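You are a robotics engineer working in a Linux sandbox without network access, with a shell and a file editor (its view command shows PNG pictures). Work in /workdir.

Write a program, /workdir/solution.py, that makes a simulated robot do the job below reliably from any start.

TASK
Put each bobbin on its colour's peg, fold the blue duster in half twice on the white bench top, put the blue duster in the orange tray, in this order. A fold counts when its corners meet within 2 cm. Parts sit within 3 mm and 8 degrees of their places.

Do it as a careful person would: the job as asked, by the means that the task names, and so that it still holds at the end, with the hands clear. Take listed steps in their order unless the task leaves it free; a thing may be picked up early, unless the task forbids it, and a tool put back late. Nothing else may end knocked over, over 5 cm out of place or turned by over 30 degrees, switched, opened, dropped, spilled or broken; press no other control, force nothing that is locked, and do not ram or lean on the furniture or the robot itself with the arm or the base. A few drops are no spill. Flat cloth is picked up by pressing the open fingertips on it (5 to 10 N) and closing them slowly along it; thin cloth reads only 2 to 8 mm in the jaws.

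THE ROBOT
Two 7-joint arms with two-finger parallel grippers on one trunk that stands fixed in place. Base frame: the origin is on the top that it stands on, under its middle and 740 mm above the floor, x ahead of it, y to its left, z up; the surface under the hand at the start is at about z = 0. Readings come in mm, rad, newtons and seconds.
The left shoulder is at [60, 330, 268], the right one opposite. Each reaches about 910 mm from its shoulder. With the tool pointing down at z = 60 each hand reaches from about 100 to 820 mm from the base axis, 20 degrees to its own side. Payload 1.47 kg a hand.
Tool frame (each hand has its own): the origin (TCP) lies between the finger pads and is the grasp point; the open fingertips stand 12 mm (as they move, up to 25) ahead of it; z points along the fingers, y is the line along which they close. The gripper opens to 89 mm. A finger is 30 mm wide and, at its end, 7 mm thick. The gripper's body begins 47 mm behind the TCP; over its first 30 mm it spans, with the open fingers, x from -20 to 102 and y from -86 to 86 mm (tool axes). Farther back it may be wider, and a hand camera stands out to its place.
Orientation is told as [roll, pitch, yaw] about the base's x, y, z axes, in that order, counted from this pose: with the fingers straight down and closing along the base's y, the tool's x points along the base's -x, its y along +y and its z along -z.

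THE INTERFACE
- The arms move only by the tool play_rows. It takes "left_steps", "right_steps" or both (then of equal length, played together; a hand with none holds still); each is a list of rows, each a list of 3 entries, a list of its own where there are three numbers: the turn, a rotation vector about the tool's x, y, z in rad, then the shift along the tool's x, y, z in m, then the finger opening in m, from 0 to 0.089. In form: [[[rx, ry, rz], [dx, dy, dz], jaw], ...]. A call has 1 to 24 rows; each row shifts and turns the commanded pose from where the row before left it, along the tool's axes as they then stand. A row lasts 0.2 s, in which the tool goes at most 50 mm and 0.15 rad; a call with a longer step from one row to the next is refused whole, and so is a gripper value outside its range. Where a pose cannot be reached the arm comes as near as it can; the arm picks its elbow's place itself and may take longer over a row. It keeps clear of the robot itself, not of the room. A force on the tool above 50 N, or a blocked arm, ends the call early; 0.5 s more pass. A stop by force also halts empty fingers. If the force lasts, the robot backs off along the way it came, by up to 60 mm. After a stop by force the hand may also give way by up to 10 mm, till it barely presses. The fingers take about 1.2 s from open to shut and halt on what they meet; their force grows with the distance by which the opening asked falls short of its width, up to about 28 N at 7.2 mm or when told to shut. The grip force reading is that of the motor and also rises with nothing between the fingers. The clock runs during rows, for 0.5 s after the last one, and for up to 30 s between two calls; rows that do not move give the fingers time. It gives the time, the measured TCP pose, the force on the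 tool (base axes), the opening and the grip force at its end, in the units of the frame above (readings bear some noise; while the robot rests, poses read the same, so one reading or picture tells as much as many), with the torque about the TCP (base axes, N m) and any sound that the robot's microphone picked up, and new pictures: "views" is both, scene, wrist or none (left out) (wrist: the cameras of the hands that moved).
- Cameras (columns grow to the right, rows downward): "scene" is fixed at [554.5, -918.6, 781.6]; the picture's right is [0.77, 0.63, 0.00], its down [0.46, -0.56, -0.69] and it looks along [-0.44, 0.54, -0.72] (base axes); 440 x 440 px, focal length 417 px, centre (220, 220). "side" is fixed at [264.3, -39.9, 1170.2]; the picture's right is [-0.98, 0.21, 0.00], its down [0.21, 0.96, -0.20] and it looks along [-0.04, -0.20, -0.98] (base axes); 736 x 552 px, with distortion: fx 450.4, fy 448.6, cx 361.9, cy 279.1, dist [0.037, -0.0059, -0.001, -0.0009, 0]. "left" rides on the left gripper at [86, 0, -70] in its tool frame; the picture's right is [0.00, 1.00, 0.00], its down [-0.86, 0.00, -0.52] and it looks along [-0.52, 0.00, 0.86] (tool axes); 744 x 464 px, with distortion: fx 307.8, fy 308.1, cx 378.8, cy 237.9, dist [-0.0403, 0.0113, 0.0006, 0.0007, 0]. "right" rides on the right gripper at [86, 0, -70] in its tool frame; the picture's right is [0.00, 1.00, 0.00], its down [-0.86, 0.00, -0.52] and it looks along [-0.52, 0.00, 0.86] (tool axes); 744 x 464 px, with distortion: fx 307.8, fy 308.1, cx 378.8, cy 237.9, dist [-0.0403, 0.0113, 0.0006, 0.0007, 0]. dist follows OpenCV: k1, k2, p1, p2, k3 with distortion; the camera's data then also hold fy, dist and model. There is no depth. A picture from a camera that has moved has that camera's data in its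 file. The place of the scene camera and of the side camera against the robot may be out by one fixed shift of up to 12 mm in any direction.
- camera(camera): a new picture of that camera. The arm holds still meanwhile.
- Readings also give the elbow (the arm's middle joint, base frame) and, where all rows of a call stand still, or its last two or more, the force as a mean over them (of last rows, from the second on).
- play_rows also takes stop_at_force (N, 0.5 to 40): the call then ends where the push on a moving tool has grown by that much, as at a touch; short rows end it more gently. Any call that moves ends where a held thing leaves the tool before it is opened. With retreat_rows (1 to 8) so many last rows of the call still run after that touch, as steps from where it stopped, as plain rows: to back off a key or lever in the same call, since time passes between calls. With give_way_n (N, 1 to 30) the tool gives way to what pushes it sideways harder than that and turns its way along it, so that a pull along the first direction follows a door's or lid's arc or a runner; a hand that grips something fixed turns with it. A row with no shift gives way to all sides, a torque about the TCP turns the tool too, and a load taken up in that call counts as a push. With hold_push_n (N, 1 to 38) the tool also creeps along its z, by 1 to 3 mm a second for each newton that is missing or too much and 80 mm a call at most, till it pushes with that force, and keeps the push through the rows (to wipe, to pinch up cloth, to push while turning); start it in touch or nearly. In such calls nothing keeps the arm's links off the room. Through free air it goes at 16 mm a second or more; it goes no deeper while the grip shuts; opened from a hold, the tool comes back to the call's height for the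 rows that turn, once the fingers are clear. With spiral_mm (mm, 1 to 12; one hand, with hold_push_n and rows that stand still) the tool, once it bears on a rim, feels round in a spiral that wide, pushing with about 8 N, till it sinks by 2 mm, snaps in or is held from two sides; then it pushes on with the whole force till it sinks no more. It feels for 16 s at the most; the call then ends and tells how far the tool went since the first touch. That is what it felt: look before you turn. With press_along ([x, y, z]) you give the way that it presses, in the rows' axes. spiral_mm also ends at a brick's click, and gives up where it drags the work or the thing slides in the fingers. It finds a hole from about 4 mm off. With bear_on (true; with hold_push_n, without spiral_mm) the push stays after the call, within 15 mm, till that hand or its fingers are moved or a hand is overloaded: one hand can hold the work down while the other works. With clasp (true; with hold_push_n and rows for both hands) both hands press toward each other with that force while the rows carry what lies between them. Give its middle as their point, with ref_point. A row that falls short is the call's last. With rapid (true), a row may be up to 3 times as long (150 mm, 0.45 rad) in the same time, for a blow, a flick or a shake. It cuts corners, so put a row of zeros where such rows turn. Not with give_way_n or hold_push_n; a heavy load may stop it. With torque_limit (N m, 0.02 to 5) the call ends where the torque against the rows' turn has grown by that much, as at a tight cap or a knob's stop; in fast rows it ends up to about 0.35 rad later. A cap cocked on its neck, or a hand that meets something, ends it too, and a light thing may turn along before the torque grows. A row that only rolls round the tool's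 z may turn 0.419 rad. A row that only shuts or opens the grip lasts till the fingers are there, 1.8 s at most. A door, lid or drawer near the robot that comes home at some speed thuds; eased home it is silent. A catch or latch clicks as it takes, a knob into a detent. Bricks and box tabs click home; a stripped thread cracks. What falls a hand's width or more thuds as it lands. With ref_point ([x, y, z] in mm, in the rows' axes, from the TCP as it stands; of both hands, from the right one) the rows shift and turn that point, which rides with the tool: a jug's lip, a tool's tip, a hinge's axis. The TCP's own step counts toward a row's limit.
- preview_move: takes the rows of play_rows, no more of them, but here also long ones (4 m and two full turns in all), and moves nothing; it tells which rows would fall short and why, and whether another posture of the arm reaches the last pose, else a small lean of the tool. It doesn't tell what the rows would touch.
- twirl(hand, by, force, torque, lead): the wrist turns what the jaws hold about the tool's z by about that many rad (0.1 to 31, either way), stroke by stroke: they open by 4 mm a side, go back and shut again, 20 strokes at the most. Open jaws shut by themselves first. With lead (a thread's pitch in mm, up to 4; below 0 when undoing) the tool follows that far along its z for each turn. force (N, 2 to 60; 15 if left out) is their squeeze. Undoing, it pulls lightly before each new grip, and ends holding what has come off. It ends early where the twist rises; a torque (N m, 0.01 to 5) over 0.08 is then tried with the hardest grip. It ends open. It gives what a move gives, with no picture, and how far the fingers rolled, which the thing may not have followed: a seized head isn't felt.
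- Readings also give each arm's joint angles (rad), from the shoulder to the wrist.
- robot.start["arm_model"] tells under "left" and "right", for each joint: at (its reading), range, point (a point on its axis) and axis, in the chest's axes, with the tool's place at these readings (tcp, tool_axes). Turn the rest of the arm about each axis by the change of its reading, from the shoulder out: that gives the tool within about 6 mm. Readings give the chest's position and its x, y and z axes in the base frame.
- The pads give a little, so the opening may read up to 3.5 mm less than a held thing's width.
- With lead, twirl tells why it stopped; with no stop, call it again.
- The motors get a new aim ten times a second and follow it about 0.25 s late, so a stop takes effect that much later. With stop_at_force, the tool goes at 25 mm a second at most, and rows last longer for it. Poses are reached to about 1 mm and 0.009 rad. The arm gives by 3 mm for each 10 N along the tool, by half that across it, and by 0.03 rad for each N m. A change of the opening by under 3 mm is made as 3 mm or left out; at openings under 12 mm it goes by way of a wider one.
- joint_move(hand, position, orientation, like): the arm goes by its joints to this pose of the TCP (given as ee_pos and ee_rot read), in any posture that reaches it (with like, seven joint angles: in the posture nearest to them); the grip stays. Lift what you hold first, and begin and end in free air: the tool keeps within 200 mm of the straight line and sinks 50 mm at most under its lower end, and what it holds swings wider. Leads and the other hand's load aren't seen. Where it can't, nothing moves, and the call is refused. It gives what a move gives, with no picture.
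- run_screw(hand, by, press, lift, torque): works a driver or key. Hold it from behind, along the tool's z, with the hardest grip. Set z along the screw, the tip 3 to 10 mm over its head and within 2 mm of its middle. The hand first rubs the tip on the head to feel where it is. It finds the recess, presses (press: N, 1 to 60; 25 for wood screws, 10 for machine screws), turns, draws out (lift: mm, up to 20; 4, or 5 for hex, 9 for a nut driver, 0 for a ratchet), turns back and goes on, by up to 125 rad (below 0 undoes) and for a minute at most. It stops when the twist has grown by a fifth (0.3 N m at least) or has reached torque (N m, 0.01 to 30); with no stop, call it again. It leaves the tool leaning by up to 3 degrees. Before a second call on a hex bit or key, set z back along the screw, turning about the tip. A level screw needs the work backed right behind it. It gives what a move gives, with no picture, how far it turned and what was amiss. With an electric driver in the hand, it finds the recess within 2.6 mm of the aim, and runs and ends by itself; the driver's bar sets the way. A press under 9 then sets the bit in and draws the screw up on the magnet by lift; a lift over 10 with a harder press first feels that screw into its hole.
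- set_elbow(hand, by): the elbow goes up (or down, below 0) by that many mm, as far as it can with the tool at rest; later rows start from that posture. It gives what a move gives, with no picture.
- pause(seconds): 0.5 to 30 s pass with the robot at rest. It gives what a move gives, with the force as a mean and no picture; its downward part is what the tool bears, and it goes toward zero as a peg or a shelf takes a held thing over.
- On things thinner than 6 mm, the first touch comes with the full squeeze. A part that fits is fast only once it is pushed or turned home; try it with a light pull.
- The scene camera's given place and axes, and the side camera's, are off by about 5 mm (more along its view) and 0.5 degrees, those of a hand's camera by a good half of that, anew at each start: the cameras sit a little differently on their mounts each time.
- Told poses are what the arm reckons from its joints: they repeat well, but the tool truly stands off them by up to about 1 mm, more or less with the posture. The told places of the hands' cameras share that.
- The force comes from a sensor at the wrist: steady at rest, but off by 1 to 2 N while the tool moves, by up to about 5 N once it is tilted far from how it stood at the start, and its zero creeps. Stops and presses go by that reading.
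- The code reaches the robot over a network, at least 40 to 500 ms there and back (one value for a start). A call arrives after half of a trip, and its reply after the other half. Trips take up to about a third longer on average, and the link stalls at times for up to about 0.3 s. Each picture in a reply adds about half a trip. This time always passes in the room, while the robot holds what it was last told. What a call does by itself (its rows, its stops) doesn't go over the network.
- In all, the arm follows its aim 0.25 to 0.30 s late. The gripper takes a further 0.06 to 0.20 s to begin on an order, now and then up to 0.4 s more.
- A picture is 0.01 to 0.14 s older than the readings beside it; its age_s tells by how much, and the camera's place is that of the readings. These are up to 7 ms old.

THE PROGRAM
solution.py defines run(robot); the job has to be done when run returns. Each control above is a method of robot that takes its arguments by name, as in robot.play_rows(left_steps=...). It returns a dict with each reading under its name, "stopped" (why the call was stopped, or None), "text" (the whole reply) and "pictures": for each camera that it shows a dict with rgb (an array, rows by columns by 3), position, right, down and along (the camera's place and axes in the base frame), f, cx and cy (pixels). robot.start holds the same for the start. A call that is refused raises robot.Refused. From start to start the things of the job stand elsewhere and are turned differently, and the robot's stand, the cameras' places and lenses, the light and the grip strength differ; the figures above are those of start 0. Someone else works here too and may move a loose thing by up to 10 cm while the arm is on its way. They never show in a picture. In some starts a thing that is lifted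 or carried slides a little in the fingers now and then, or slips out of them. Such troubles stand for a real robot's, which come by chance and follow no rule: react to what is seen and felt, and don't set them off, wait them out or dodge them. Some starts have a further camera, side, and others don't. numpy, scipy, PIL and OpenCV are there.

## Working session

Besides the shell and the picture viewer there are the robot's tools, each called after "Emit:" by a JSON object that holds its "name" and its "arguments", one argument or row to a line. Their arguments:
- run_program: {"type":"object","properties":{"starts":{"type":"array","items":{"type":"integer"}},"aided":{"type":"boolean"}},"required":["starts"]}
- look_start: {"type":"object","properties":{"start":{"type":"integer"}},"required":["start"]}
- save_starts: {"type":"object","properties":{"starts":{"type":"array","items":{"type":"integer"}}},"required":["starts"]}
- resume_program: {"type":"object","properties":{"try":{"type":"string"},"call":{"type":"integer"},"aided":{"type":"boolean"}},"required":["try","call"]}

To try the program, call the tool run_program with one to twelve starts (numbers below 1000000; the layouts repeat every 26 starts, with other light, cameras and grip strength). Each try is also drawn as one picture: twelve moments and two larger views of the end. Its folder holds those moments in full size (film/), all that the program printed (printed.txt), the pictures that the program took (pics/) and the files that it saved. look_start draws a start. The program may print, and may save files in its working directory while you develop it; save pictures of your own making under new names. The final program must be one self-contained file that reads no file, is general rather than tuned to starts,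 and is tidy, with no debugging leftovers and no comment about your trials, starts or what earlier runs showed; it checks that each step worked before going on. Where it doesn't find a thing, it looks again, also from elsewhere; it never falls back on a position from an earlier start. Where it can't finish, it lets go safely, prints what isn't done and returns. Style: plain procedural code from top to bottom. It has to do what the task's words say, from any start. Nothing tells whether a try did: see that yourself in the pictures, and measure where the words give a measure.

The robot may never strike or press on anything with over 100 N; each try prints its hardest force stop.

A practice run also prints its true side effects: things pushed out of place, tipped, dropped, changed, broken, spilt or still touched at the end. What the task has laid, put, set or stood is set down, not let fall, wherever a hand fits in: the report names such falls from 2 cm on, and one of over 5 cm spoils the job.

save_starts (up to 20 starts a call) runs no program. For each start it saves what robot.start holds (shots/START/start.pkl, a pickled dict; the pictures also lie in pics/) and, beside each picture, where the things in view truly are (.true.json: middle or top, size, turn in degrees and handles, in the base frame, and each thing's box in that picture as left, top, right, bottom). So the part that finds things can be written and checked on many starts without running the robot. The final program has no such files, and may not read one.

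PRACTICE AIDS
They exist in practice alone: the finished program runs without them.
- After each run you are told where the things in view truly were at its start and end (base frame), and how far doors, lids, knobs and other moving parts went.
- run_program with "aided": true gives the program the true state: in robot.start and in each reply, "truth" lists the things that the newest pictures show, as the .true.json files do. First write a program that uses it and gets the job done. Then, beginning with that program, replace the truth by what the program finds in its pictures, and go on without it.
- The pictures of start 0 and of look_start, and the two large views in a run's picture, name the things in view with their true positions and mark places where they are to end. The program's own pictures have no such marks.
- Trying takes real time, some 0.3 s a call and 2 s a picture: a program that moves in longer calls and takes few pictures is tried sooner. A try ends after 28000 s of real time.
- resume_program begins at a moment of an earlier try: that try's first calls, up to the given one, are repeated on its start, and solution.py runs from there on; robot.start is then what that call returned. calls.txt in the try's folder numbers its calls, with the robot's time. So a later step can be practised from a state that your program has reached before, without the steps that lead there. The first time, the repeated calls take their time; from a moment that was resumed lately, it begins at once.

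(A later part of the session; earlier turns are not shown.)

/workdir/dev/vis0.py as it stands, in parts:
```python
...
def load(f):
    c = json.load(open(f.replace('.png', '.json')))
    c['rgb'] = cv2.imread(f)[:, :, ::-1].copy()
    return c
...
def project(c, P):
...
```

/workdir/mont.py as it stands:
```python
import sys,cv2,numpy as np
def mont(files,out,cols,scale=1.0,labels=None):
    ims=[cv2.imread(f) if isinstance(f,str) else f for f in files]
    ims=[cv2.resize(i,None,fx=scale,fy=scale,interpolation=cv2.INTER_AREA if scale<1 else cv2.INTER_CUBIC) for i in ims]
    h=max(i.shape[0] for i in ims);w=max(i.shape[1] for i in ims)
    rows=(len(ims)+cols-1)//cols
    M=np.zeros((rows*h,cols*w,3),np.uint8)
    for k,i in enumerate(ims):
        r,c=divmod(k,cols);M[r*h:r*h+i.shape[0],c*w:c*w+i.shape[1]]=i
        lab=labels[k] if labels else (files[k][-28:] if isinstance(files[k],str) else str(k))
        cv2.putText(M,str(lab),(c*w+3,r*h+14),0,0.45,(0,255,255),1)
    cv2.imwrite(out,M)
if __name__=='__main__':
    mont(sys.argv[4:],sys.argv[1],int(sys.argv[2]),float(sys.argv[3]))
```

```bash
cd /workdir; cat > sl.py <<'E'
import sys,re
# compact view of a dev log
hand=sys.argv[2] if len(sys.argv)>2 else 'right'
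out=[]
for l in open(sys.argv[1]):
    l=l.rstrip()
    if l.startswith('['): out.append(re.sub(r' real=\d+| stop=None','',l)[:150])
    elif l.strip().startswith(('left','right')):
        if hand=='both' or l.strip().startswith(hand): out[-1]+=' |'+re.sub(r'\s+',' ',l.replace(', ',' '))
    elif l.strip().startswith('duster'): pass
    else: out.append('    '+re.sub(r"'size.*?\], |'foot.*\]\}|'name': ",'',l)[:200])
print('\n'.join(out))
E
python3 sl.py runs/006_start10/log.txt | head -32; echo; python3 sl.py runs/006_start22/log.txt | grep -A9 -E '^\[(green|white) hover'; echo;  python3 sl.py runs/006_start15/log.txt | grep -A11 -E '^\[(green) hover'; echo;  python3 sl.py runs/006_start24/log.txt | grep -A11 -E '^\[(red) hover'
```

```text
[park] t=3.7 | right [68.9 -730.5 244.4] [0. 0.1 0.2] F [0.1 0.0 0.0] gap 88.8 0.2 q [-1.51 -0.241 -0.035 2.246 -0.01 1.136 1.599]
[survey] t=7.1 | right [189.2 -687.0 380.5] [1.000e-01 2.010e+01 1.101e+02] F [-0.2 0.3 -0.1] gap 88.8 0.2 q [-1.047 -0.614 -0.124 2.265 -0.103 1.138 0.086]
[survey] t=10.5 | right [436.4 -467.6 379.8] [ -0.3 19.9 159.9] F [0.0 0.2 0.1] gap 88.8 0.1 q [-0.588 -0.545 0.175 2.215 0.133 1.121 -0.11]
[survey] t=13.1 | right [406.2 -129.5 379.2] [ 0.3 19.8 -150. ] F [0.9 0.8 0.6] gap 88.8 0.0 q [-0.14 -0.623 0.478 2.203 0.368 1.176 -0.304]
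[holder] t=17.6 | right [112.7 -585.1 127.8] [ -0.3 -0.3 101.5] F [0.5 0.3 0.2] gap 88.8 0.0 q [-1.239 -0.618 -0.141 2.887 -0.101 0.874 0.079]
[holder] t=20.4 | right [115.9 -604.2 199.9] [-0.3 0.2 21.5] F [0.0 0.2 0.1] gap 88.8 0.0 q [-1.538 -0.668 0.154 2.698 0.105 1.101 1.304]
[holder] t=26.1 | right [116.3 -603.4 200.1] [-1.000e-01 0.000e+00 -1.787e+02] F [0.1 0.2 -0.1] gap 88.8 0.0 q [-0.918 -0.712 -0.405 2.686 -0.286 1.145 -1.131]
[green hover] t=29.7 | right [320.5 -304.5 125.2] [-1.000e-01 -1.490e+01 -1.744e+02] F [0.1 0.3 0.2] gap 61.9 0.1 q [-0.332 -0.382 0.428 2.67 0.162 1.091 -0.145]
[down] t=31.4 | right [320.7 -303.8 29.5] [ -0.2 -15.3 -174.3] F [-0.1 0.0 0.0] gap 61.9 0.0 q [-0.367 -0.063 0.473 2.752 0.049 0.712 -0.038]
[grip] t=34.2 | right [320.1 -303.0 29.5] [-1.000e-01 -1.520e+01 -1.743e+02] F [0.3 -0.3 0.7] gap 40.3 27.1 q [-0.363 -0.065 0.475 2.754 0.052 0.71 -0.037]
    {'green wire bobbin', 'centre': [321.0, -303.0, 23.0], 'yaw': 60.0, 'tilt': 0, 
[over] t=40.1 | right [65.8 -455.9 99.9] [ 0. -15.1 92.8] F [0.2 -0.1 -1.9] gap 40.3 27.0 q [-1.395 -0.988 -0.166 3.11 -0.129 1.281 0.106]
[over2] t=41.7 | right [64.2 -454.8 86.1] [ -0.1 -15. 92.1] F [0.1 0.2 -1.9] gap 40.3 28.0 q [-1.41 -0.96 -0.178 3.143 -0.143 1.218 0.106]
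    {'green wire bobbin', 'centre': [64.0, -455.0, 80.0], 'yaw': -34.0, 'tilt': 0,  [  65.1544961  -454.92297108]
[inserted] t=44.2 stop=stopped in row 9 (right hand): the arm was blocked (forearm on something outside); the commanded pose is now the measured one | right [63.5 -453.7 50.5] [ 0.1 -15.2 92.1] F [4.6 -2.8 -0.3] gap 40.3 27.5 q [-1.018 -0.955 -0.829 3.161 -0.695 1.176 0.463]
    {'green wire bobbin', 'centre': [63.0, -454.0, 44.0], 'yaw': -34.0, 'tilt': 0,  [  65.1544961  -454.92297108]
[up] t=47.0 stop=stopped in row 2 (right hand): the arm was blocked (forearm on something outside); the commanded pose is now the measured one | right [61.3 -451.0 52.5] [ 1.1 -15.5 92.1] F [0.2 -0.1 0.2] gap 52.1 0.1 q [-1.021 -0.97 -0.805 3.164 -0.688 1.203 0.469]
    {'green wire bobbin', 'centre': [64.0, -455.0, 33.0], 'yaw': -30.0, 'tilt': 0,  [  65.1544961  -454.92297108]
[white hover] t=48.0 stop=stopped in row 2 (right hand): the arm was blocked (forearm on something outside); the commanded pose is now the measured on | right [62.2 -450.5 52.2] [ 0.9 -15.7 91.8] F [0.3 0.1 -0.1] gap 59.3 0.1 q [-1.021 -0.967 -0.81 3.164 -0.686 1.199 0.471]
[down] t=49.0 stop=stopped in row 2 (right hand): the arm was blocked (forearm on something outside); the commanded pose is now the measured one | right [59.7 -448.1 51.0] [ 1.5 -16. 91.5] F [0.1 0.4 -0.1] gap 61.9 0.1 q [-1.023 -0.97 -0.815 3.166 -0.698 1.21 0.48]
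[grip] t=50.5 | right [60.6 -447.9 50.9] [ 1.3 -16. 91.4] F [5.0 0.5 1.8] gap 40.8 27.8 q [-1.026 -0.976 -0.813 3.17 -0.696 1.211 0.478]
    {'white wire bobbin', 'centre': [402.0, -315.0, 23.0], 'yaw': -165.0, 'tilt': 0, 
[over] t=52.4 stop=stopped in row 2 (right hand): the arm was blocked (forearm on something outside); the commanded pose is now the measured one | right [59.6 -447.0 51.3] [ 1.6 -16. 91.5] F [1.9 -1.7 2.2] gap 40.8 27.8 q [-1.028 -0.983 -0.81 3.171 -0.698 1.22 0.48]
[over2] t=53.3 stop=stopped in row 2 (right hand): the arm was blocked (forearm on something outside); the commanded pose is now the measured one | right [59.1 -447.2 51.3] [ 1.7 -16. 91.7] F [6.0 -2.4 2.0] gap 40.8 28.0 q [-1.026 -0.983 -0.812 3.171 -0.702 1.22 0.478]
    {'white wire bobbin', 'centre': [402.0, -315.0, 23.0], 'yaw': -165.0, 'tilt': 0,  [ 119.46171079 -495.84639266]
[inserted] t=54.3 stop=stopped in row 2 (right hand): the arm was blocked (forearm on something outside); the commanded pose is now the measured one | right [58.9 -447.2 51.3] [ 1.7 -15.9 92.1] F [7.0 -2.6 2.1] gap 40.8 27.9 q [-1.026 -0.983 -0.812 3.171 -0.703 1.22 0.473]
    {'white wire bobbin', 'centre': [402.0, -315.0, 23.0], 'yaw': -165.0, 'tilt': 0,  [ 119.46171079 -495.84639266]
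[up] t=56.6 stop=stopped in row 2 (right hand): the arm was blocked (forearm on something outside); the commanded pose is now the measured one | right [57.4 -444.6 50.8] [ 2.1 -16.4 92.2] F [0.0 0.1 0.2] gap 52.1 0.0 q [-1.028 -0.984 -0.808 3.175 -0.705 1.23 0.471]
    {'white wire bobbin', 'centre': [402.0, -315.0, 23.0], 'yaw': -165.0, 'tilt': 0,  [ 119.46171079 -495.84639266]
[yellow hover] t=57.6 stop=stopped in row 2 (right hand): the arm was blocked (forearm on something outside); the commanded pose is now the measured o | right [58.7 -444.2 50.9] [ 1.8 -16.3 91.8] F [0.1 -0.2 0.2] gap 58.8 0.0 q [-1.03 -0.986 -0.812 3.175 -0.702 1.229 0.476]
[down] t=58.6 stop=stopped in row 2 (right hand): the arm was blocked (forearm on something outside); the commanded pose is now the measured one | right [57.0 -443.0 50.4] [ 2.2 -16.6 91.1] F [0.0 0.3 0.1] gap 61.9 0.0 q [-1.03 -0.983 -0.817 3.173 -0.71 1.232 0.489]
[grip] t=60.9 | right [58.0 -442.0 50.0] [ 1.9 -16.7 91.3] F [3.2 1.5 2.4] gap 40.8 26.9 q [-1.031 -0.99 -0.819 3.176 -0.707 1.236 0.483]

[white hover] t=47.1 | right [446.8 -531.6 124.8] [ 0. -0.3 -157.6] F [0.1 0.0 0.1] gap 62.1 0.0 q [0.016 0.044 -0.496 2.318 0.023 0.791 -0.888]
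[down] t=48.9 | right [446.2 -532.5 30.1] [ 0. 0.2 -157.6] F [-0.2 -0.5 0.2] gap 62.1 0.1 q [-0.045 0.284 -0.421 2.37 0.239 0.52 -1.049]
[grip] t=51.2 | right [446.3 -532.4 30.4] [ 0. 0.3 -157.6] F [-0.3 0.3 0.2] gap 40.8 24.5 q [-0.045 0.283 -0.421 2.372 0.239 0.52 -1.051]
    {'white wire bobbin', 'centre': [447.0, -532.0, 23.0], 'yaw': 90.0, 'tilt': 0, 
[over] t=56.8 | right [57.0 -553.7 100.5] [ 0.1 -0.3 89.3] F [0.0 0.1 -1.8] gap 40.8 24.5 q [-1.094 -0.831 -0.607 3.014 -0.55 0.942 0.398]
[over2] t=57.8 | right [56.4 -554.3 86.2] [ 0.1 0.4 89.4] F [-0.2 -0.5 -2.4] gap 40.8 24.3 q [-1.107 -0.782 -0.634 3.042 -0.585 0.859 0.4]
    {'white wire bobbin', 'centre': [56.0, -555.0, 79.0], 'yaw': -23.0, 'tilt': 0,  [  56.81272253 -553.98744128]
[inserted] t=59.5 stop=stopped in row 4 (right hand): the force on the tool changed by as much as was asked; the commanded pose now lies on the row's  | right [56.7 -555.0 78.4] [ 0.1 0.4 89.4] F [0.0 -0.3 -2.3] gap 40.8 24.4 q [-1.107 -0.742 -0.649 3.049 -0.599 0.812 0.401]
    {'white wire bobbin', 'centre': [56.0, -556.0, 71.0], 'yaw': -23.0, 'tilt': 2,  [  56.81272253 -553.98744128]
[up] t=62.0 | right [56.0 -553.5 125.4] [-0.2 -0.1 88.9] F [-0.1 0.0 0.6] gap 52.4 0.0 q [-1.098 -0.911 -0.562 2.978 -0.503 1.052 0.391]
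--
[green hover] t=101.6 stop=stopped in row 6 (right hand): the arm was blocked (forearm on something outside); the commanded pose is now the measured o | right [176.6 -494.1 124.1] [ 1.2 -6.9 126.4] F [0.0 0.0 -0.2] gap 62.1 0.0 q [-0.737 -0.794 -0.216 2.965 -0.19 1.089 0.152]
[down] t=104.1 stop=stopped in row 4 (right hand): the arm was blocked; the commanded pose is now the measured one | right [173.4 -445.5 87.2] [ 1.8 -10.7 139.8] F [0.0 -0.4 -0.4] gap 62.1 0.0 q [-0.686 -0.822 -0.079 3.094 -0.11 1.058 0.03]
[grip] t=106.3 | right [173.4 -445.6 87.2] [ 1.8 -10.7 139.7] F [-0.3 -0.6 -0.3] gap 0.0 18.1 q [-0.684 -0.822 -0.08 3.094 -0.11 1.058 0.03]
    {'green wire bobbin', 'centre': [170.0, -367.0, 23.0], 'yaw': -73.0, 'tilt': 0, 
[over] t=111.0 | right [17.8 -610.1 100.6] [ -0.3 -16.8 81.6] F [-0.1 0.0 -0.3] gap 0.0 18.0 q [-1.309 -0.201 -0.417 2.608 -0.084 1.014 0.068]
[over2] t=112.0 | right [19.3 -610.4 85.6] [ 0.2 -16.9 81.6] F [-0.1 -0.5 0.1] gap 0.0 18.0 q [-1.3 -0.155 -0.417 2.618 -0.075 0.963 0.066]
    {'green wire bobbin', 'centre': [170.0, -367.0, 23.0], 'yaw': -73.0, 'tilt': 0,  [  18.7876051  -610.36199622]
[inserted] t=114.0 stop=stopped in row 5 (right hand): the force on the tool changed by as much as was asked; the commanded pose now lies on the row's | right [18.4 -611.8 72.3] [ 0.1 -16.4 81.6] F [0.2 -1.4 1.7] gap 0.0 18.2 q [-1.293 -0.119 -0.428 2.632 -0.063 0.906 0.052]
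    {'green wire bobbin', 'centre': [170.0, -367.0, 23.0], 'yaw': -73.0, 'tilt': 0,  [  18.7876051  -610.36199622]
[up] t=117.3 | right [19.1 -610.4 124.6] [ -0.1 -16.9 82.1] F [0.1 -0.3 -0.6] gap 51.6 0.1 q [-1.297 -0.258 -0.414 2.574 -0.105 1.103 0.087]

[green hover] t=126.3 | right [462.1 -498.2 126.6] [-1.000e-01 -1.000e-01 1.576e+02] F [0.0 0.0 0.0] gap 61.6 0.0 q [1.346 -1.206 -1.421 2.213 -1.189 1.468 0.815]
[down] t=128.7 | right [463.6 -498.9 30.2] [1.000e-01 3.000e-01 1.571e+02] F [-0.2 0.0 0.1] gap 61.6 0.0 q [1.393 -1.276 -1.658 2.255 -1.398 1.319 0.871]
[grip] t=130.9 | right [463.8 -498.7 30.3] [ 0.2 0.3 157.1] F [-0.1 0.0 0.2] gap 40.8 26.8 q [1.395 -1.276 -1.658 2.255 -1.398 1.319 0.873]
    {'green wire bobbin', 'centre': [463.0, -498.0, 23.0], 'yaw': -85.0, 'tilt': 0, 
[over] t=137.2 | right [27.7 -93.3 99.4] [ -0.1 -0.3 -81.9] F [0.2 -0.3 -1.4] gap 40.8 27.4 q [2.704 -1.18 -1.103 2.906 -1.025 1.297 0.771]
[over2] t=138.1 | right [28.0 -93.4 99.5] [ 0. -0.3 -82. ] F [-0.1 -0.2 -1.9] gap 40.8 27.4 q [2.702 -1.18 -1.101 2.906 -1.025 1.297 0.771]
    {'green wire bobbin', 'centre': [28.0, -94.0, 92.0], 'yaw': 36.0, 'tilt': 1,  [ -29.12738585 -134.48775079]
[inserted] t=139.1 | right [27.9 -93.5 99.5] [ 0. -0.3 -82. ] F [0.0 -0.1 -2.0] gap 40.8 28.1 q [2.702 -1.18 -1.101 2.906 -1.025 1.297 0.771]
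    {'green wire bobbin', 'centre': [28.0, -94.0, 92.0], 'yaw': 36.0, 'tilt': 1,  [ -29.12738585 -134.48775079]
[up] t=141.4 | right [27.9 -93.5 99.4] [ 0. -0.3 -82. ] F [-0.1 -0.2 0.0] gap 52.0 0.0 q [2.702 -1.18 -1.101 2.906 -1.025 1.297 0.771]
    {'green wire bobbin', 'centre': [33.0, -85.0, 29.0], 'yaw': 46.0, 'tilt': 20,  [ -29.12738585 -134.48775079]

[red hover] t=16.8 | right [398.6 -456.4 322.9] [ 0.1 5.8 51.2] F [-0.3 -0.4 0.3] gap 86.1 0.0 q [2.093 -1.738 -0.483 1.925 -1.243 2.742 -3.06]
[down] t=18.3 | right [398.5 -456.5 323.2] [ 0.1 5.8 51.2] F [0.0 -0.3 -0.2] gap 62.1 0.0 q [2.091 -1.738 -0.483 1.923 -1.243 2.742 -3.061]
[grip] t=20.1 | right [398.5 -456.5 323.1] [ 0.1 5.8 51.2] F [0.1 -0.3 0.1] gap 0.0 22.8 q [2.091 -1.738 -0.483 1.923 -1.243 2.742 -3.061]
    {'red wire bobbin', 'centre': [442.0, -328.0, 23.0], 'yaw': -144.0, 'tilt': 0, 
[over] t=23.7 | right [435.8 -317.5 100.3] [ 0.1 5.8 55.2] F [0.0 0.1 0.0] gap 0.0 22.7 q [1.937 -2.016 -1.143 2.358 -1.604 2.278 -3.056]
[over2] t=28.6 | right [115.8 -143.6 85.6] [ 0.2 -1.9 -106.7] F [0.0 0.0 0.0] gap 0.0 22.8 q [2.086 -1.244 -1.028 3.046 -0.983 1.321 0.717]
    {'red wire bobbin', 'centre': [442.0, -328.0, 23.0], 'yaw': -144.0, 'tilt': 0,  [ 116.81854336 -141.70580894]
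[inserted] t=30.3 stop=stopped in row 5 (right hand): the force on the tool changed by as much as was asked; the commanded pose now lies on the row's  | right [116.0 -142.7 72.7] [ 1.000e-01 -2.000e+00 -1.066e+02] F [-0.6 0.3 1.0] gap 0.0 22.3 q [2.084 -1.194 -1.086 3.058 -1.033 1.262 0.717]
    {'red wire bobbin', 'centre': [442.0, -328.0, 23.0], 'yaw': -144.0, 'tilt': 0,  [ 116.81854336 -141.70580894]
[up] t=33.1 | right [116.8 -142.0 124.4] [ 1.000e-01 -1.500e+00 -1.067e+02] F [-0.1 0.3 -0.2] gap 51.9 0.0 q [2.105 -1.311 -0.873 2.985 -0.831 1.435 0.702]
    {'red wire bobbin', 'centre': [442.0, -328.0, 23.0], 'yaw': -144.0, 'tilt': 0,  [ 116.81854336 -141.70580894]
[white hover] t=35.4 | right [371.2 -118.3 125.0] [ 1.000e-01 -2.000e-01 -1.056e+02] F [-0.2 0.3 0.1] gap 62.1 0.1 q [2.15 -1.178 -1.34 2.423 -1.143 1.426 0.147]
```

View /workdir/runs/006_start10/film.png

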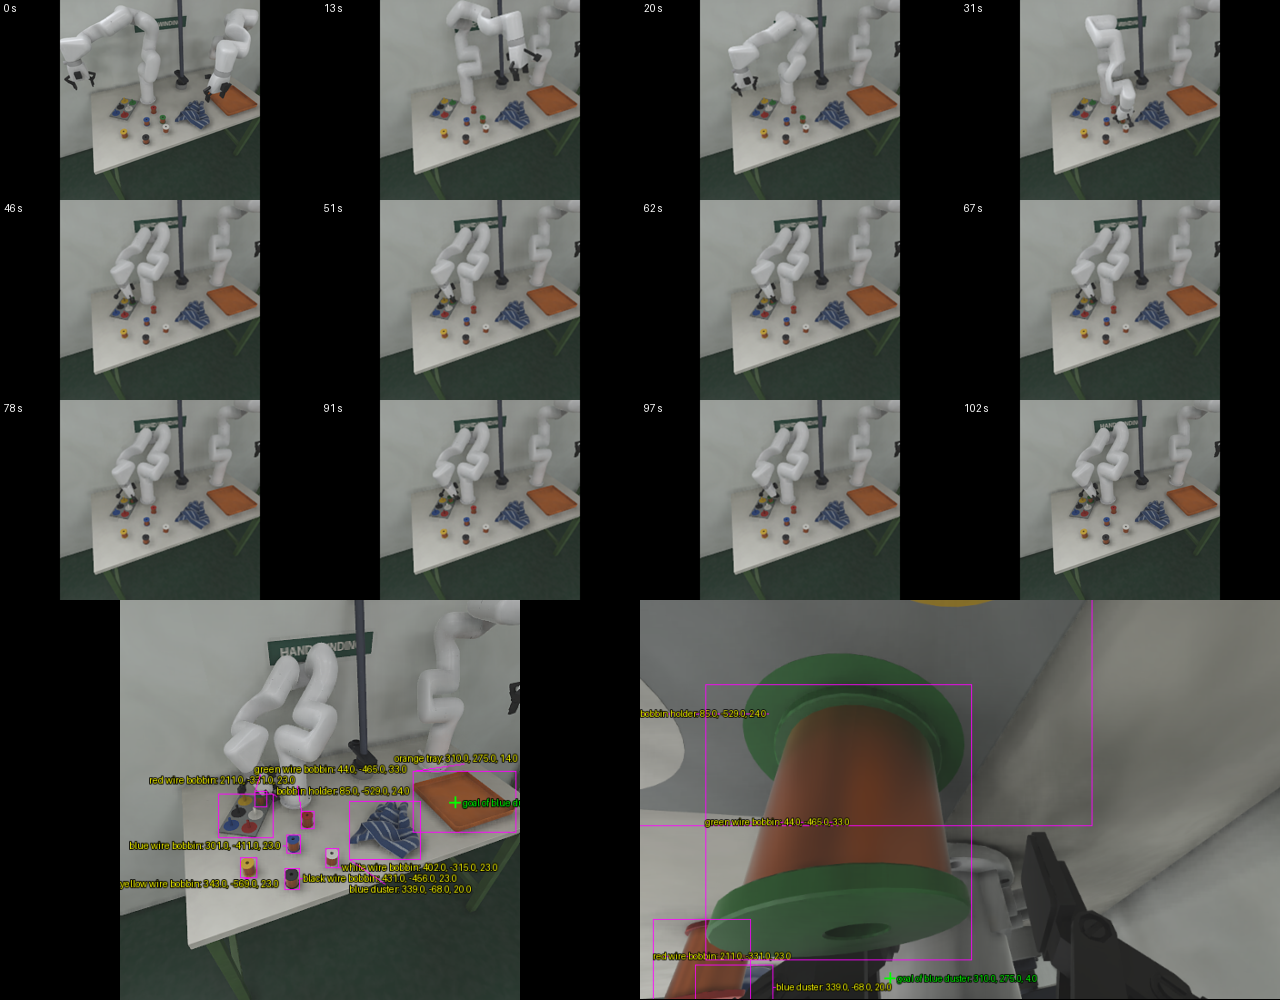

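```bash
cd /workdir; cat > dev/kin0.py <<'E'
import numpy as np, pickle
from scipy.spatial.transform import Rotation as Rot
M = pickle.load(open('/workdir/shots/0/start.pkl','rb'))['arm_model']
def spin(a, t):
    K = np.array([[0, -a[2], a[1]], [a[2], 0, -a[0]], [-a[1], a[0], 0]])
    return np.eye(3) + np.sin(t) * K + (1 - np.cos(t)) * K @ K
def fk(h, q):
    m = M[h]; R = np.eye(3); t = np.array([0, 0, 268.]); P = []; Ax = []
    for a, p, d in zip(np.array(m['axis']), np.array(m['point']), np.array(q) - m['at']):
        P.append(R @ p + t); Ax.append(R @ a)
        T = spin(a / np.linalg.norm(a), d); t = t + R @ (p - T @ p); R = R @ T
    return R @ m['tcp'] + t, R @ np.array(m['tool_axes']).T, np.array(P), np.array(Ax)
E
python3 - <<'E'
import sys; sys.path.insert(0,'dev')
from kin0 import *
np.set_printoptions(precision=2,suppress=True)
for q in ([-1.018,-0.955,-0.829,3.161,-0.695,1.176,0.463],[-0.737,-0.794,-0.216,2.965,-0.19,1.089,0.152],[-0.686,-0.822,-0.079,3.094,-0.11,1.058,0.03],[2.704,-1.18,-1.103,2.906,-1.025,1.297,0.771],[0,0,0,np.pi,0,0,0]):
    p,R,P,Ax=fk('right',q); print(p,'elbow',P[3],Ax[3],'j3',P[2],'wrist',P[4],P[6])
print(R)
p,R,P,Ax=fk('left',[0,0,0,np.pi,0,0,0]);print(p,R,P,Ax)
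p,R,P,Ax=fk('right',[0,0,0,np.pi,0,0,0]);print(p,R,P,Ax)
E
python3 sl.py runs/006_start3/log.txt | grep -E -A1 '^\[(over2|inserted|up)' | cut -c1-20,130-330 | head -0; for s in 3 4 15 22 24; do python3 sl.py runs/006_start$s/log.txt | grep -E -A1 '^\[(inserted)' | sed -E 's/stop=.*\| right/ /; s/gap.*//' | paste - - - | cut -c1-220; done
python3 mont.py v/a.png 3 0.85 $(ls runs/006_start3/pics/*_right.png | sed -n 2,13p)
```

```text
[  63.48 -453.76   50.56] elbow [ -87.72 -164.18  466.2 ] [ 0.8  -0.01  0.6 ] j3 [ -65.6  -126.43  437.29] wrist [  29.73 -454.16  306.61] [  65.03 -493.05  195.1 ]
[ 176.57 -494.02  123.98] elbow [ -75.66 -222.02  509.95] [0.77 0.62 0.15] j3 [ -94.74 -189.57  473.45] wrist [ 144.76 -461.63  378.23] [ 189.79 -506.61  272.67]
[ 173.33 -445.66   87.23] elbow [ -81.12 -219.79  505.78] [0.67 0.74 0.06] j3 [-106.08 -194.05  467.52] wrist [ 155.26 -422.89  343.86] [ 197.78 -460.11  234.31]
[ 27.34 -93.41  99.26] elbow [ 317.03 -398.58  401.53] [-0.5  -0.26  0.83] j3 [ 305.41 -444.8   379.66] wrist [  87.87 -138.23  346.31] [ 27.57 -92.42 249.06]
[ 266.03 -329.94  -28.38] elbow [ 112.47 -329.97  561.  ] [-0.  1.  0.] j3 [  60.03 -330.    561.04] wrist [ 190.05 -330.    218.47] [ 266.06 -329.97  121.42]
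[[ 1.  0. -0.]
 [ 0. -1.  0.]
 [-0. -0. -1.]]
[265.9  329.98 -28.25] [[ 1.  0. -0.]
 [ 0. -1. -0.]
 [-0.  0. -1.]] [[ 60.   330.   268.  ]
 [ 60.   330.   268.  ]
 [ 59.97 329.94 561.05]
 [112.51 329.99 561.04]
 [190.03 329.97 218.57]
 [190.03 329.97 218.57]
 [265.98 329.99 121.55]] [[ 0.  0. -1.]
 [ 0.  1.  0.]
 [ 0.  0. -1.]
 [-0.  1. -0.]
 [ 0.  0.  1.]
 [ 0.  1.  0.]
 [ 0.  0.  1.]]
[ 266.03 -329.94  -28.38] [[ 1.  0. -0.]
 [ 0. -1.  0.]
 [-0. -0. -1.]] [[  60.   -330.    268.  ]
 [  60.   -330.    268.  ]
 [  60.03 -330.    561.04]
 [ 112.47 -329.97  561.  ]
 [ 190.05 -330.    218.47]
 [ 190.05 -330.    218.47]
 [ 266.06 -329.97  121.42]] [[ 0.  0.  1.]
 [-0.  1.  0.]
 [ 0.  0.  1.]
 [-0.  1.  0.]
 [ 0. -0. -1.]
 [-0.  1.  0.]
 [-0.  0. -1.]]
[inserted] t=39.0   [40.0 -442.8 74.0] [ 0.1 -17. 80.1] F [-0.5 -0.8 1.1] 	    {'yellow wire bobbin', 'centre': [418.0, -703.0, 23.0], 'yaw': 84.0, 'tilt': 0,  [  40.0726147  -442.48277859]	--
[inserted] t=56.9   [93.4 -484.8 39.8] [ 0.2 -8.9 102.6] F [0.5 -0.4 -2.1] 	    {'green wire bobbin', 'centre': [93.0, -484.0, 33.0], 'yaw': -122.0, 'tilt': 0,  [  93.65734594 -484.34775892]	--
[inserted] t=74.3   [-1.3 -495.8 40.1] [ 0. -5. 69.5] F [0.2 0.0 -2.0] 	    {'black wire bobbin', 'centre': [-1.0, -496.0, 34.0], 'yaw': 138.0, 'tilt': 0,  [  -1.79236562 -496.06750984]	--
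[inserted] t=91.5   [51.6 -537.8 39.5] [ 0.3 0.3 87.9] F [0.2 -0.2 -2.1] 	    {'white wire bobbin', 'centre': [51.0, -538.0, 33.0], 'yaw': 13.0, 'tilt': 0,  [  51.79236562 -537.93249016]	--
[inserted] t=110.1   [-44.0 -550.6 40.0] [-0.1 0. 64.8] F [-0.1 -0.6 -1.9] 	    {'blue wire bobbin', 'centre': [-43.0, -549.0, 33.0], 'yaw': 37.0, 'tilt': 0,  [ -43.65734594 -549.65224108]	--
[inserted] t=127.0   [10.6 -591.3 75.4] [-0.1 0. 79.2] F [0.3 0.2 -2.3] 	    {'red wire bobbin', 'centre': [10.0, -592.0, 68.0], 'yaw': 32.0, 'tilt': 2,  [   9.9273853  -591.51722141]	
[inserted] t=38.2   [174.0 -442.4 86.4] [ 0.2 -8.7 136. ] F [0.5 0.1 -2.2] 	    {'red wire bobbin', 'centre': [175.0, -443.0, 80.0], 'yaw': -74.0, 'tilt': 1,  [ 176.3708239  -441.75718133]	--
[inserted] t=54.7   [133.8 -494.7 75.1] [-1.000e-01 -4.400e+00 1.142e+02] F [0.6 -0.3 -1.9] 	    {'white wire bobbin', 'centre': [134.0, -494.0, 68.0], 'yaw': 121.0, 'tilt': 0,  [ 133.57703731 -494.6031067 ]	--
[inserted] t=72.1   [91.3 -547.8 76.0] [ 0.1 0.1 98.2] F [0.1 -0.5 -2.0] 	    {'green wire bobbin', 'centre': [92.0, -551.0, 69.0], 'yaw': 10.0, 'tilt': 10,  [  90.78325072 -547.44903208]	--
[inserted] t=92.3   [229.7 -484.2 40.4] [0.000e+00 1.000e-01 1.375e+02] F [0.4 -1.3 -2.3] 	    {'blue wire bobbin', 'centre': [229.0, -484.0, 33.0], 'yaw': -37.0, 'tilt': 0,  [ 229.21674928 -484.55096792]	--
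[inserted] t=109.6   [186.4 -537.1 40.5] [ 0.4 0.3 121.6] F [0.0 -0.2 -2.0] 	    {'black wire bobbin', 'centre': [186.0, -537.0, 33.0], 'yaw': 38.0, 'tilt': 0,  [ 186.42296269 -537.3968933 ]	--
[inserted] t=128.0   [144.3 -590.6 74.6] [-2.000e-01 -1.000e-01 1.082e+02] F [-0.4 -0.6 -2.3] 	    {'yellow wire bobbin', 'centre': [144.0, -591.0, 68.0], 'yaw': 108.0, 'tilt': 1,  [ 143.6291761  -590.24281867]	
[inserted] t=38.8   [35.2 -205.7 40.6] [ 0.1 -14.7 -78.9] F [-0.4 -0.3 -1.9] 	    {'black wire bobbin', 'centre': [35.0, -205.0, 33.0], 'yaw': 23.0, 'tilt': 0,  [  35.22057749 -205.95340418]	--
[inserted] t=60.3   [103.0 -209.6 40.2] [ -0.3 -14.3 -109.6] F [-0.1 0.1 -1.9] 	    {'blue wire bobbin', 'centre': [103.0, -209.0, 33.0], 'yaw': 18.0, 'tilt': 0,  [ 103.12738585 -209.51224921]	--
[inserted] t=83.8   [-32.8 -202.3 39.9] [ -0.1 -8.9 -53.8] F [-0.1 0.4 -1.8] 	    {'yellow wire bobbin', 'centre': [-33.0, -203.0, 33.0], 'yaw': -126.0, 'tilt': 0,  [ -32.68623088 -202.39455916]	--
[inserted] t=101.8   [38.9 -137.8 74.3] [ -0.1 -2.2 -83.6] F [0.1 0.0 -2.0] 	    {'white wire bobbin', 'centre': [39.0, -138.0, 68.0], 'yaw': 3.0, 'tilt': 0,  [  38.77942251 -138.04659582]	--
[inserted] t=119.8   [106.4 -140.9 40.3] [ 0. -2.1 -104.2] F [-0.1 0.4 -2.2] 	    {'red wire bobbin', 'centre': [106.0, -142.0, 34.0], 'yaw': 108.0, 'tilt': 0,  [ 106.68623088 -141.60544084]	--
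[inserted] t=139.1 | right [27.9 -93.5 99.5] [ 0. -0.3 -82. ] F [0.0 -0.1 -2.0] 	    {'green wire bobbin', 'centre': [28.0, -94.0, 92.0], 'yaw': 36.0, 'tilt': 1,  [ -29.12738585 -134.48775079]	
[inserted] t=39.3   [94.7 -497.8 40.2] [ 0. -6.2 101.5] F [-0.4 -0.1 -2.0] 	    {'red wire bobbin', 'centre': [94.0, -498.0, 33.0], 'yaw': 68.0, 'tilt': 0,  [  94.83783997 -497.61288635]	--
[inserted] t=59.5   [56.7 -555.0 78.4] [ 0.1 0.4 89.4] F [0.0 -0.3 -2.3] 	    {'white wire bobbin', 'centre': [56.0, -556.0, 71.0], 'yaw': -23.0, 'tilt': 2,  [  56.81272253 -553.98744128]	--
[inserted] t=78.7   [151.3 -535.6 76.9] [-1.000e-01 -1.000e-01 1.142e+02] F [0.8 -0.1 -1.3] 	    {'blue wire bobbin', 'centre': [151.0, -536.0, 70.0], 'yaw': -96.0, 'tilt': 0,  [ 151.2123949  -535.63800378]	--
[inserted] t=95.7   [113.8 -592.4 76.6] [ 0.000e+00 -1.000e-01 1.015e+02] F [0.2 -0.1 -2.4] 	    {'black wire bobbin', 'centre': [114.0, -594.0, 70.0], 'yaw': 42.0, 'tilt': 3,  [ 113.18727747 -592.01255872]	--
[inserted] t=114.0   [18.4 -611.8 72.3] [ 0.1 -16.4 81.6] F [0.2 -1.4 1.7] 	    {'green wire bobbin', 'centre': [170.0, -367.0, 23.0], 'yaw': -73.0, 'tilt': 0,  [  18.7876051  -610.36199622]	--
[inserted] t=131.9   [75.5 -649.6 76.3] [-0.1 0. 92.9] F [-0.2 0.1 -1.9] 	    {'yellow wire bobbin', 'centre': [76.0, -650.0, 69.0], 'yaw': -55.0, 'tilt': 7,  [  75.16216003 -648.38711365]	
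[inserted] t=30.3   [116.0 -142.7 72.7] [ 1.000e-01 -2.000e+00 -1.066e+02] F [-0.6 0.3 1.0] 	    {'red wire bobbin', 'centre': [442.0, -328.0, 23.0], 'yaw': -144.0, 'tilt': 0,  [ 116.81854336 -141.70580894]	--
[inserted] t=44.0   [185.3 -148.5 75.9] [ 0. 0. -124.4] F [-0.2 0.0 -2.0] 	    {'white wire bobbin', 'centre': [184.0, -148.0, 68.0], 'yaw': -129.0, 'tilt': 1,  [ 184.44603225 -148.81374444]	--
[inserted] t=58.0   [252.6 -156.0 72.4] [-1.000e-01 -8.100e+00 -1.378e+02] F [1.0 -0.4 0.4] 	    {'green wire bobbin', 'centre': [251.0, -156.0, 34.0], 'yaw': -8.0, 'tilt': 0,  [ 252.07352113 -155.92167994]	--
[inserted] t=72.5   [124.5 -73.6 48.3] [ 1.00e-01 -2.00e-01 -1.04e+02] F [1.0 0.3 -1.7] 	    {'blue wire bobbin', 'centre': [123.0, -74.0, 40.0], 'yaw': 163.0, 'tilt': 0,  [123.92647887 -74.07832006]	--
[inserted] t=89.2   [192.1 -81.2 40.0] [ 4.000e-01 1.000e-01 -1.175e+02] F [-0.1 0.2 -2.2] 	    {'black wire bobbin', 'centre': [191.0, -82.0, 33.0], 'yaw': -129.0, 'tilt': 0,  [191.55396775 -81.18625556]	--
[inserted] t=104.6   [259.6 -89.0 74.8] [ 0.2 0.2 -129.2] F [0.0 -0.4 -1.3] 	    {'yellow wire bobbin', 'centre': [259.0, -89.0, 68.0], 'yaw': -31.0, 'tilt': 0,  [259.18145664 -88.29419106]	
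```

View /workdir/v/a.png

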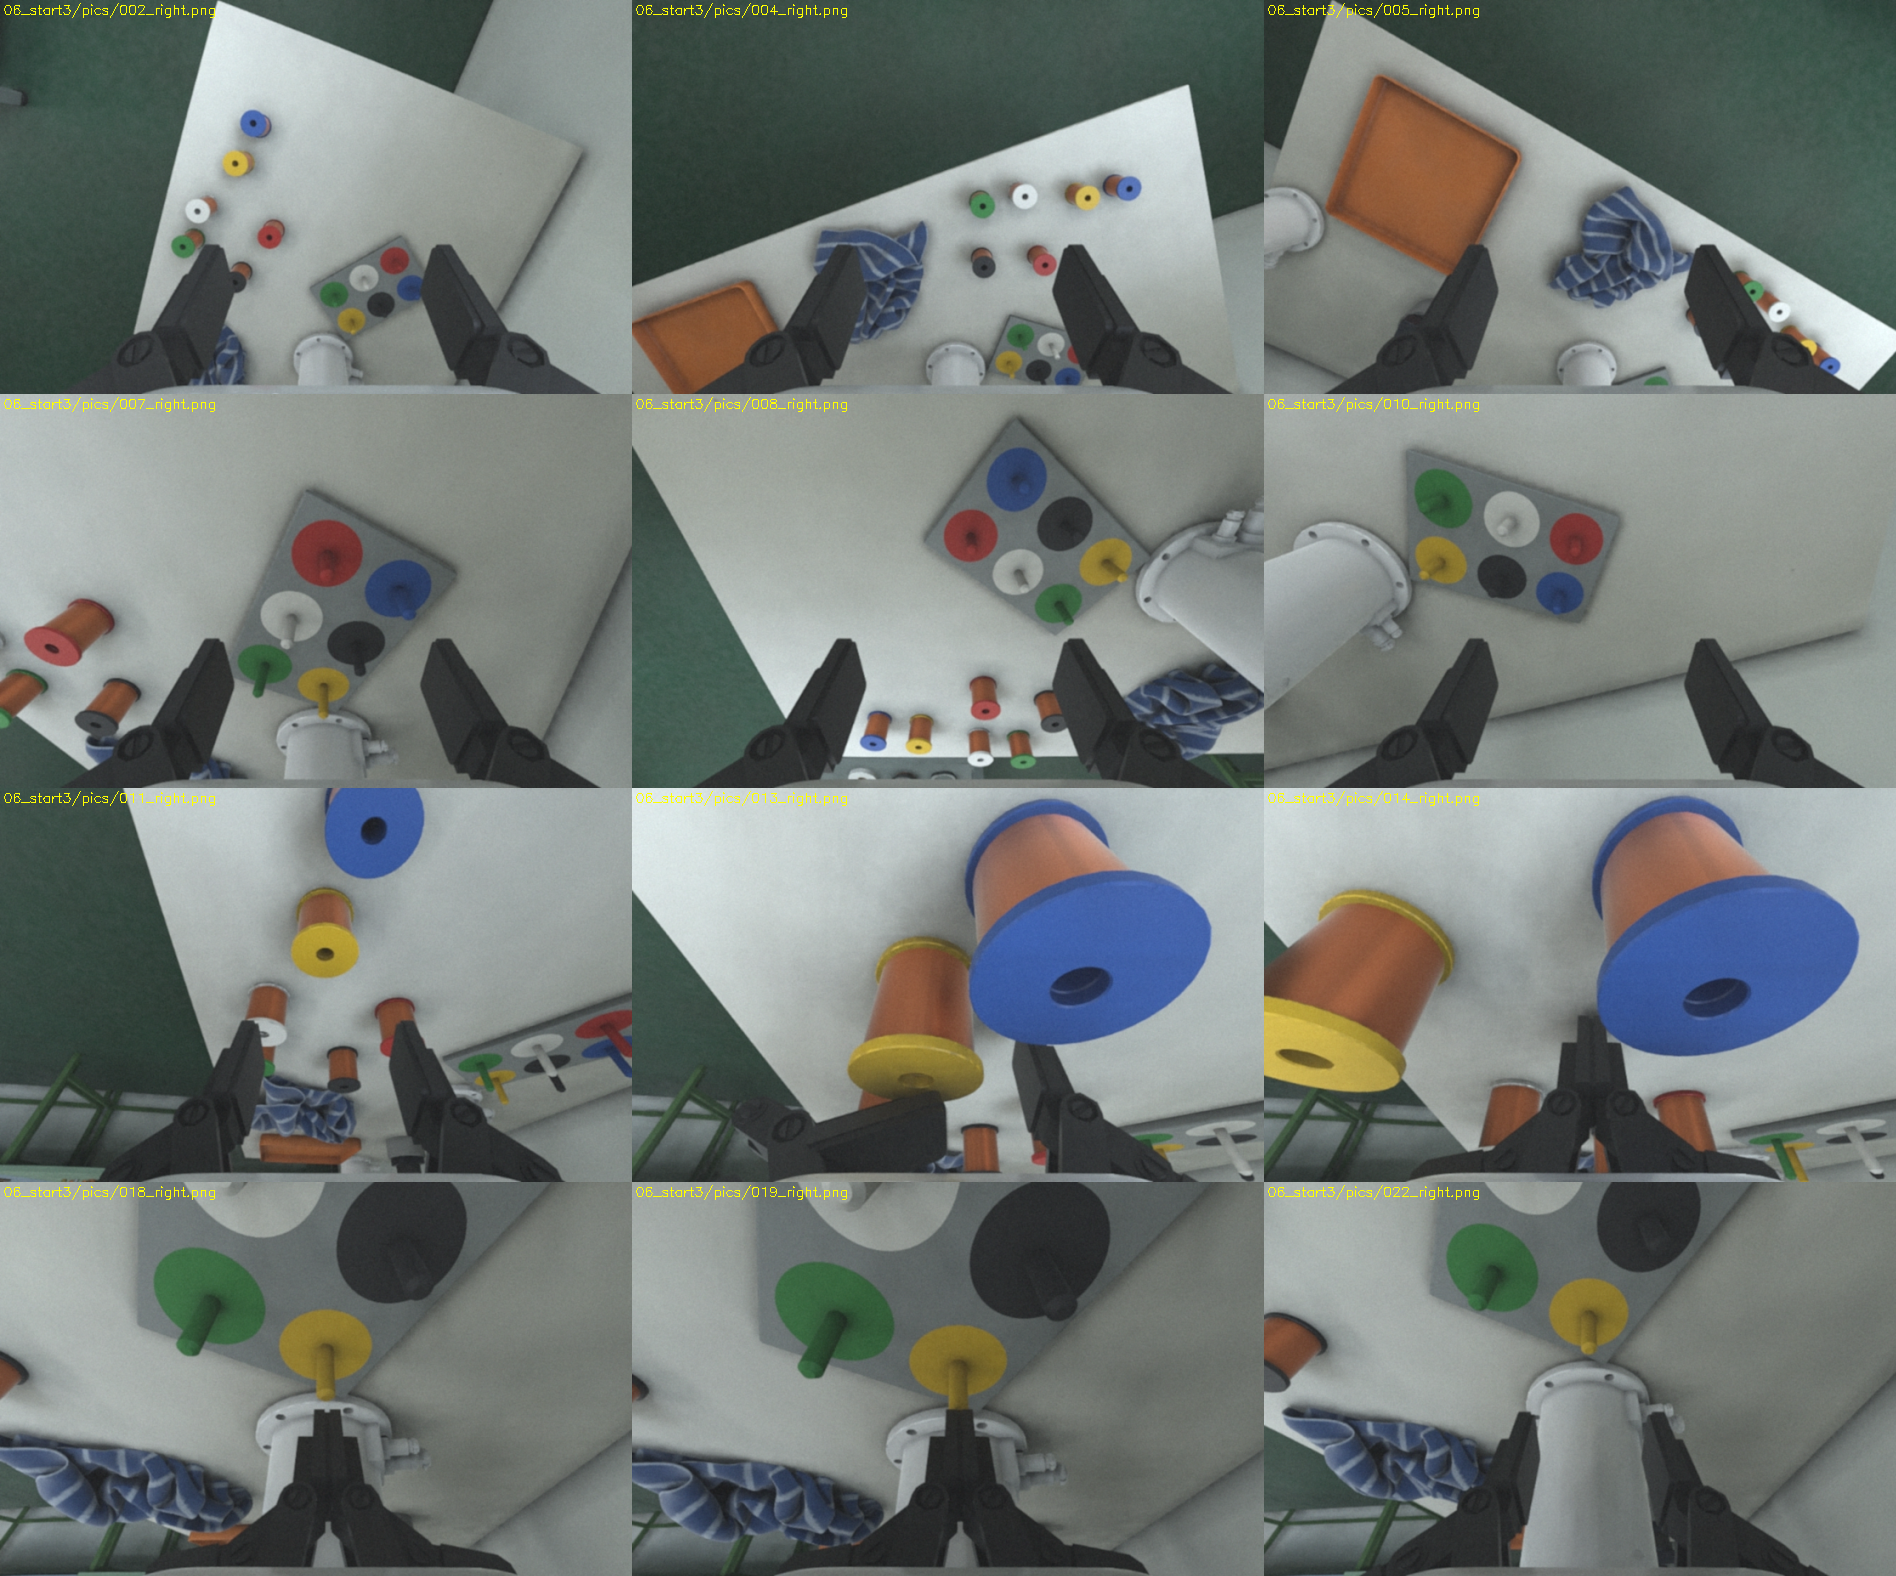

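```bash
cd /workdir; python3 - <<'E'
import sys; sys.path.insert(0,'dev')
from vis0 import *
from mont import mont
ims=[]
for i,cn in ((4,'side'),(5,'side'),(24,'side'),(7,'scene'),(0,'scene'),(15,'scene'),(9,'scene'),(8,'scene')):
    c=load(f'shots/{i}/pics/000_{cn}.png'); im=cv2.resize(c['rgb'][:,:,::-1],None,fx=3,fy=3,interpolation=cv2.INTER_CUBIC)
    u0,v0=project(c,[-50,0,80])
    for x,col in ((0,(0,0,255)),(-60,(0,255,0)),(-120,(255,0,0))):
        for z in range(0,700,50):
            u,v=project(c,[x,0,z]); cv2.circle(im,(int(u*3+1),int(v*3+1)),3,col,-1)
    im=cv2.copyMakeBorder(im,300,300,300,300,cv2.BORDER_CONSTANT)
    ims.append(im[int(v0*3)+300-260:int(v0*3)+300+200,int(u0*3)+300-230:int(u0*3)+300+230])
mont(ims,'v/a.png',4,1)
E
```

```text
(no output)
```

View /workdir/v/a.png

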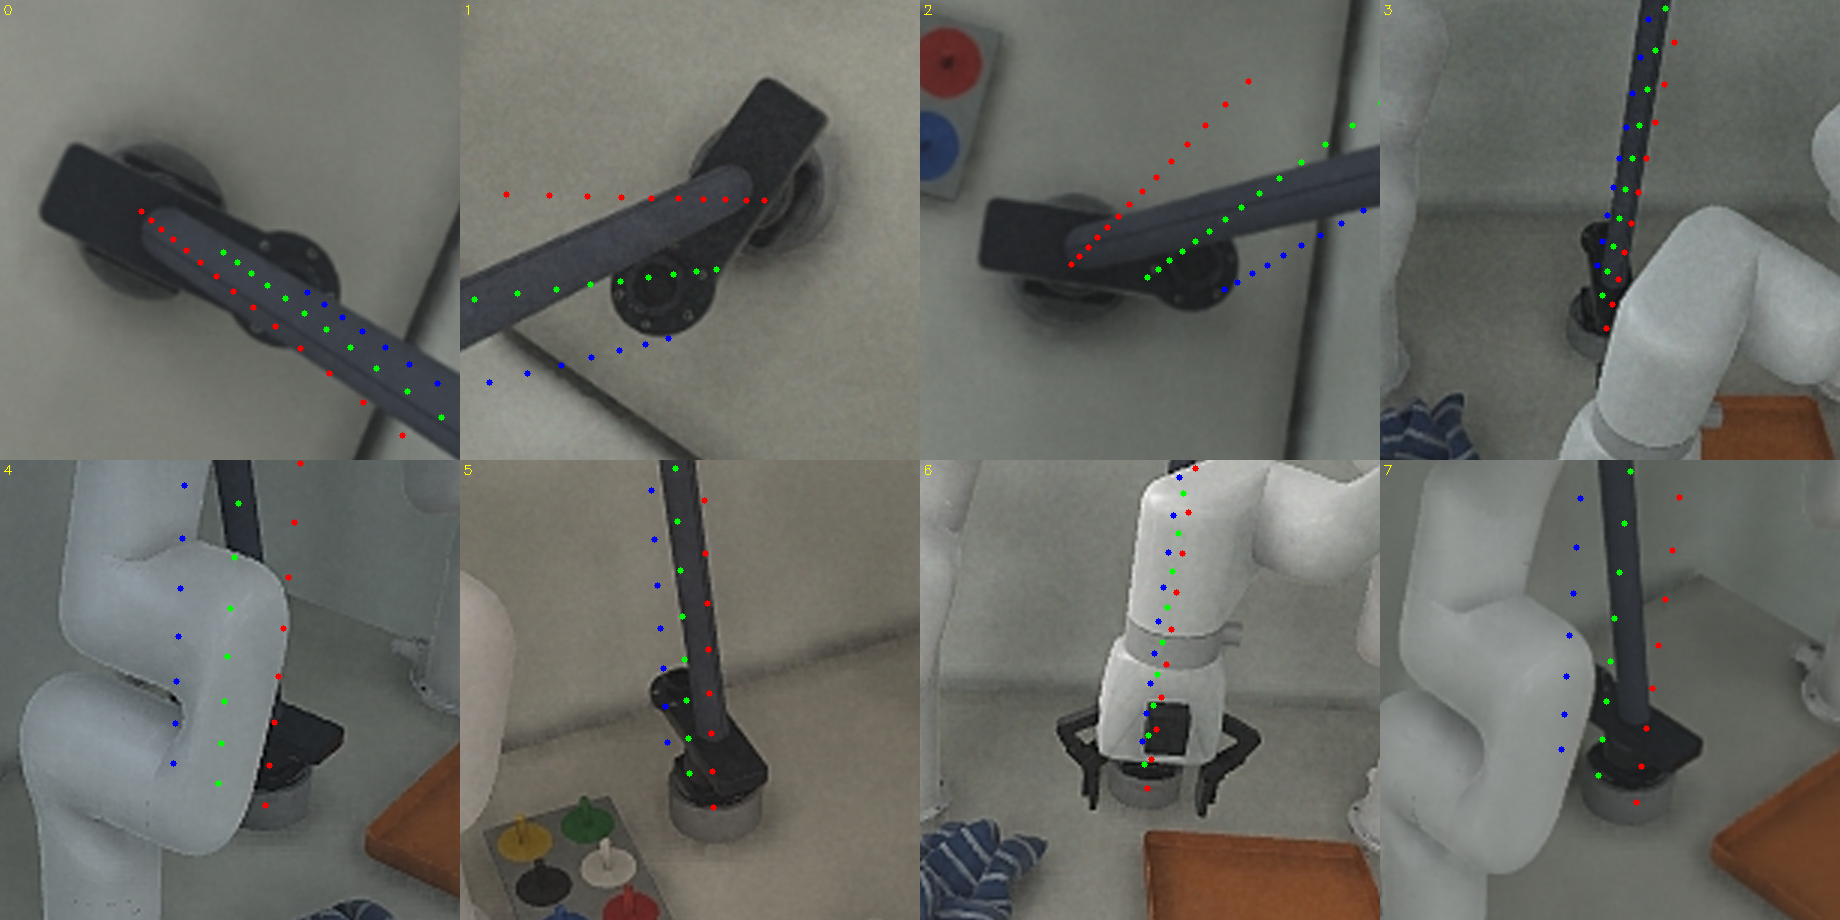

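```bash
cd /workdir; python3 mont.py v/a.png 3 0.85 $(ls runs/006_start4/pics/*_right.png | sed -n '14,19p;32,37p')
```

```text
(no output)
```

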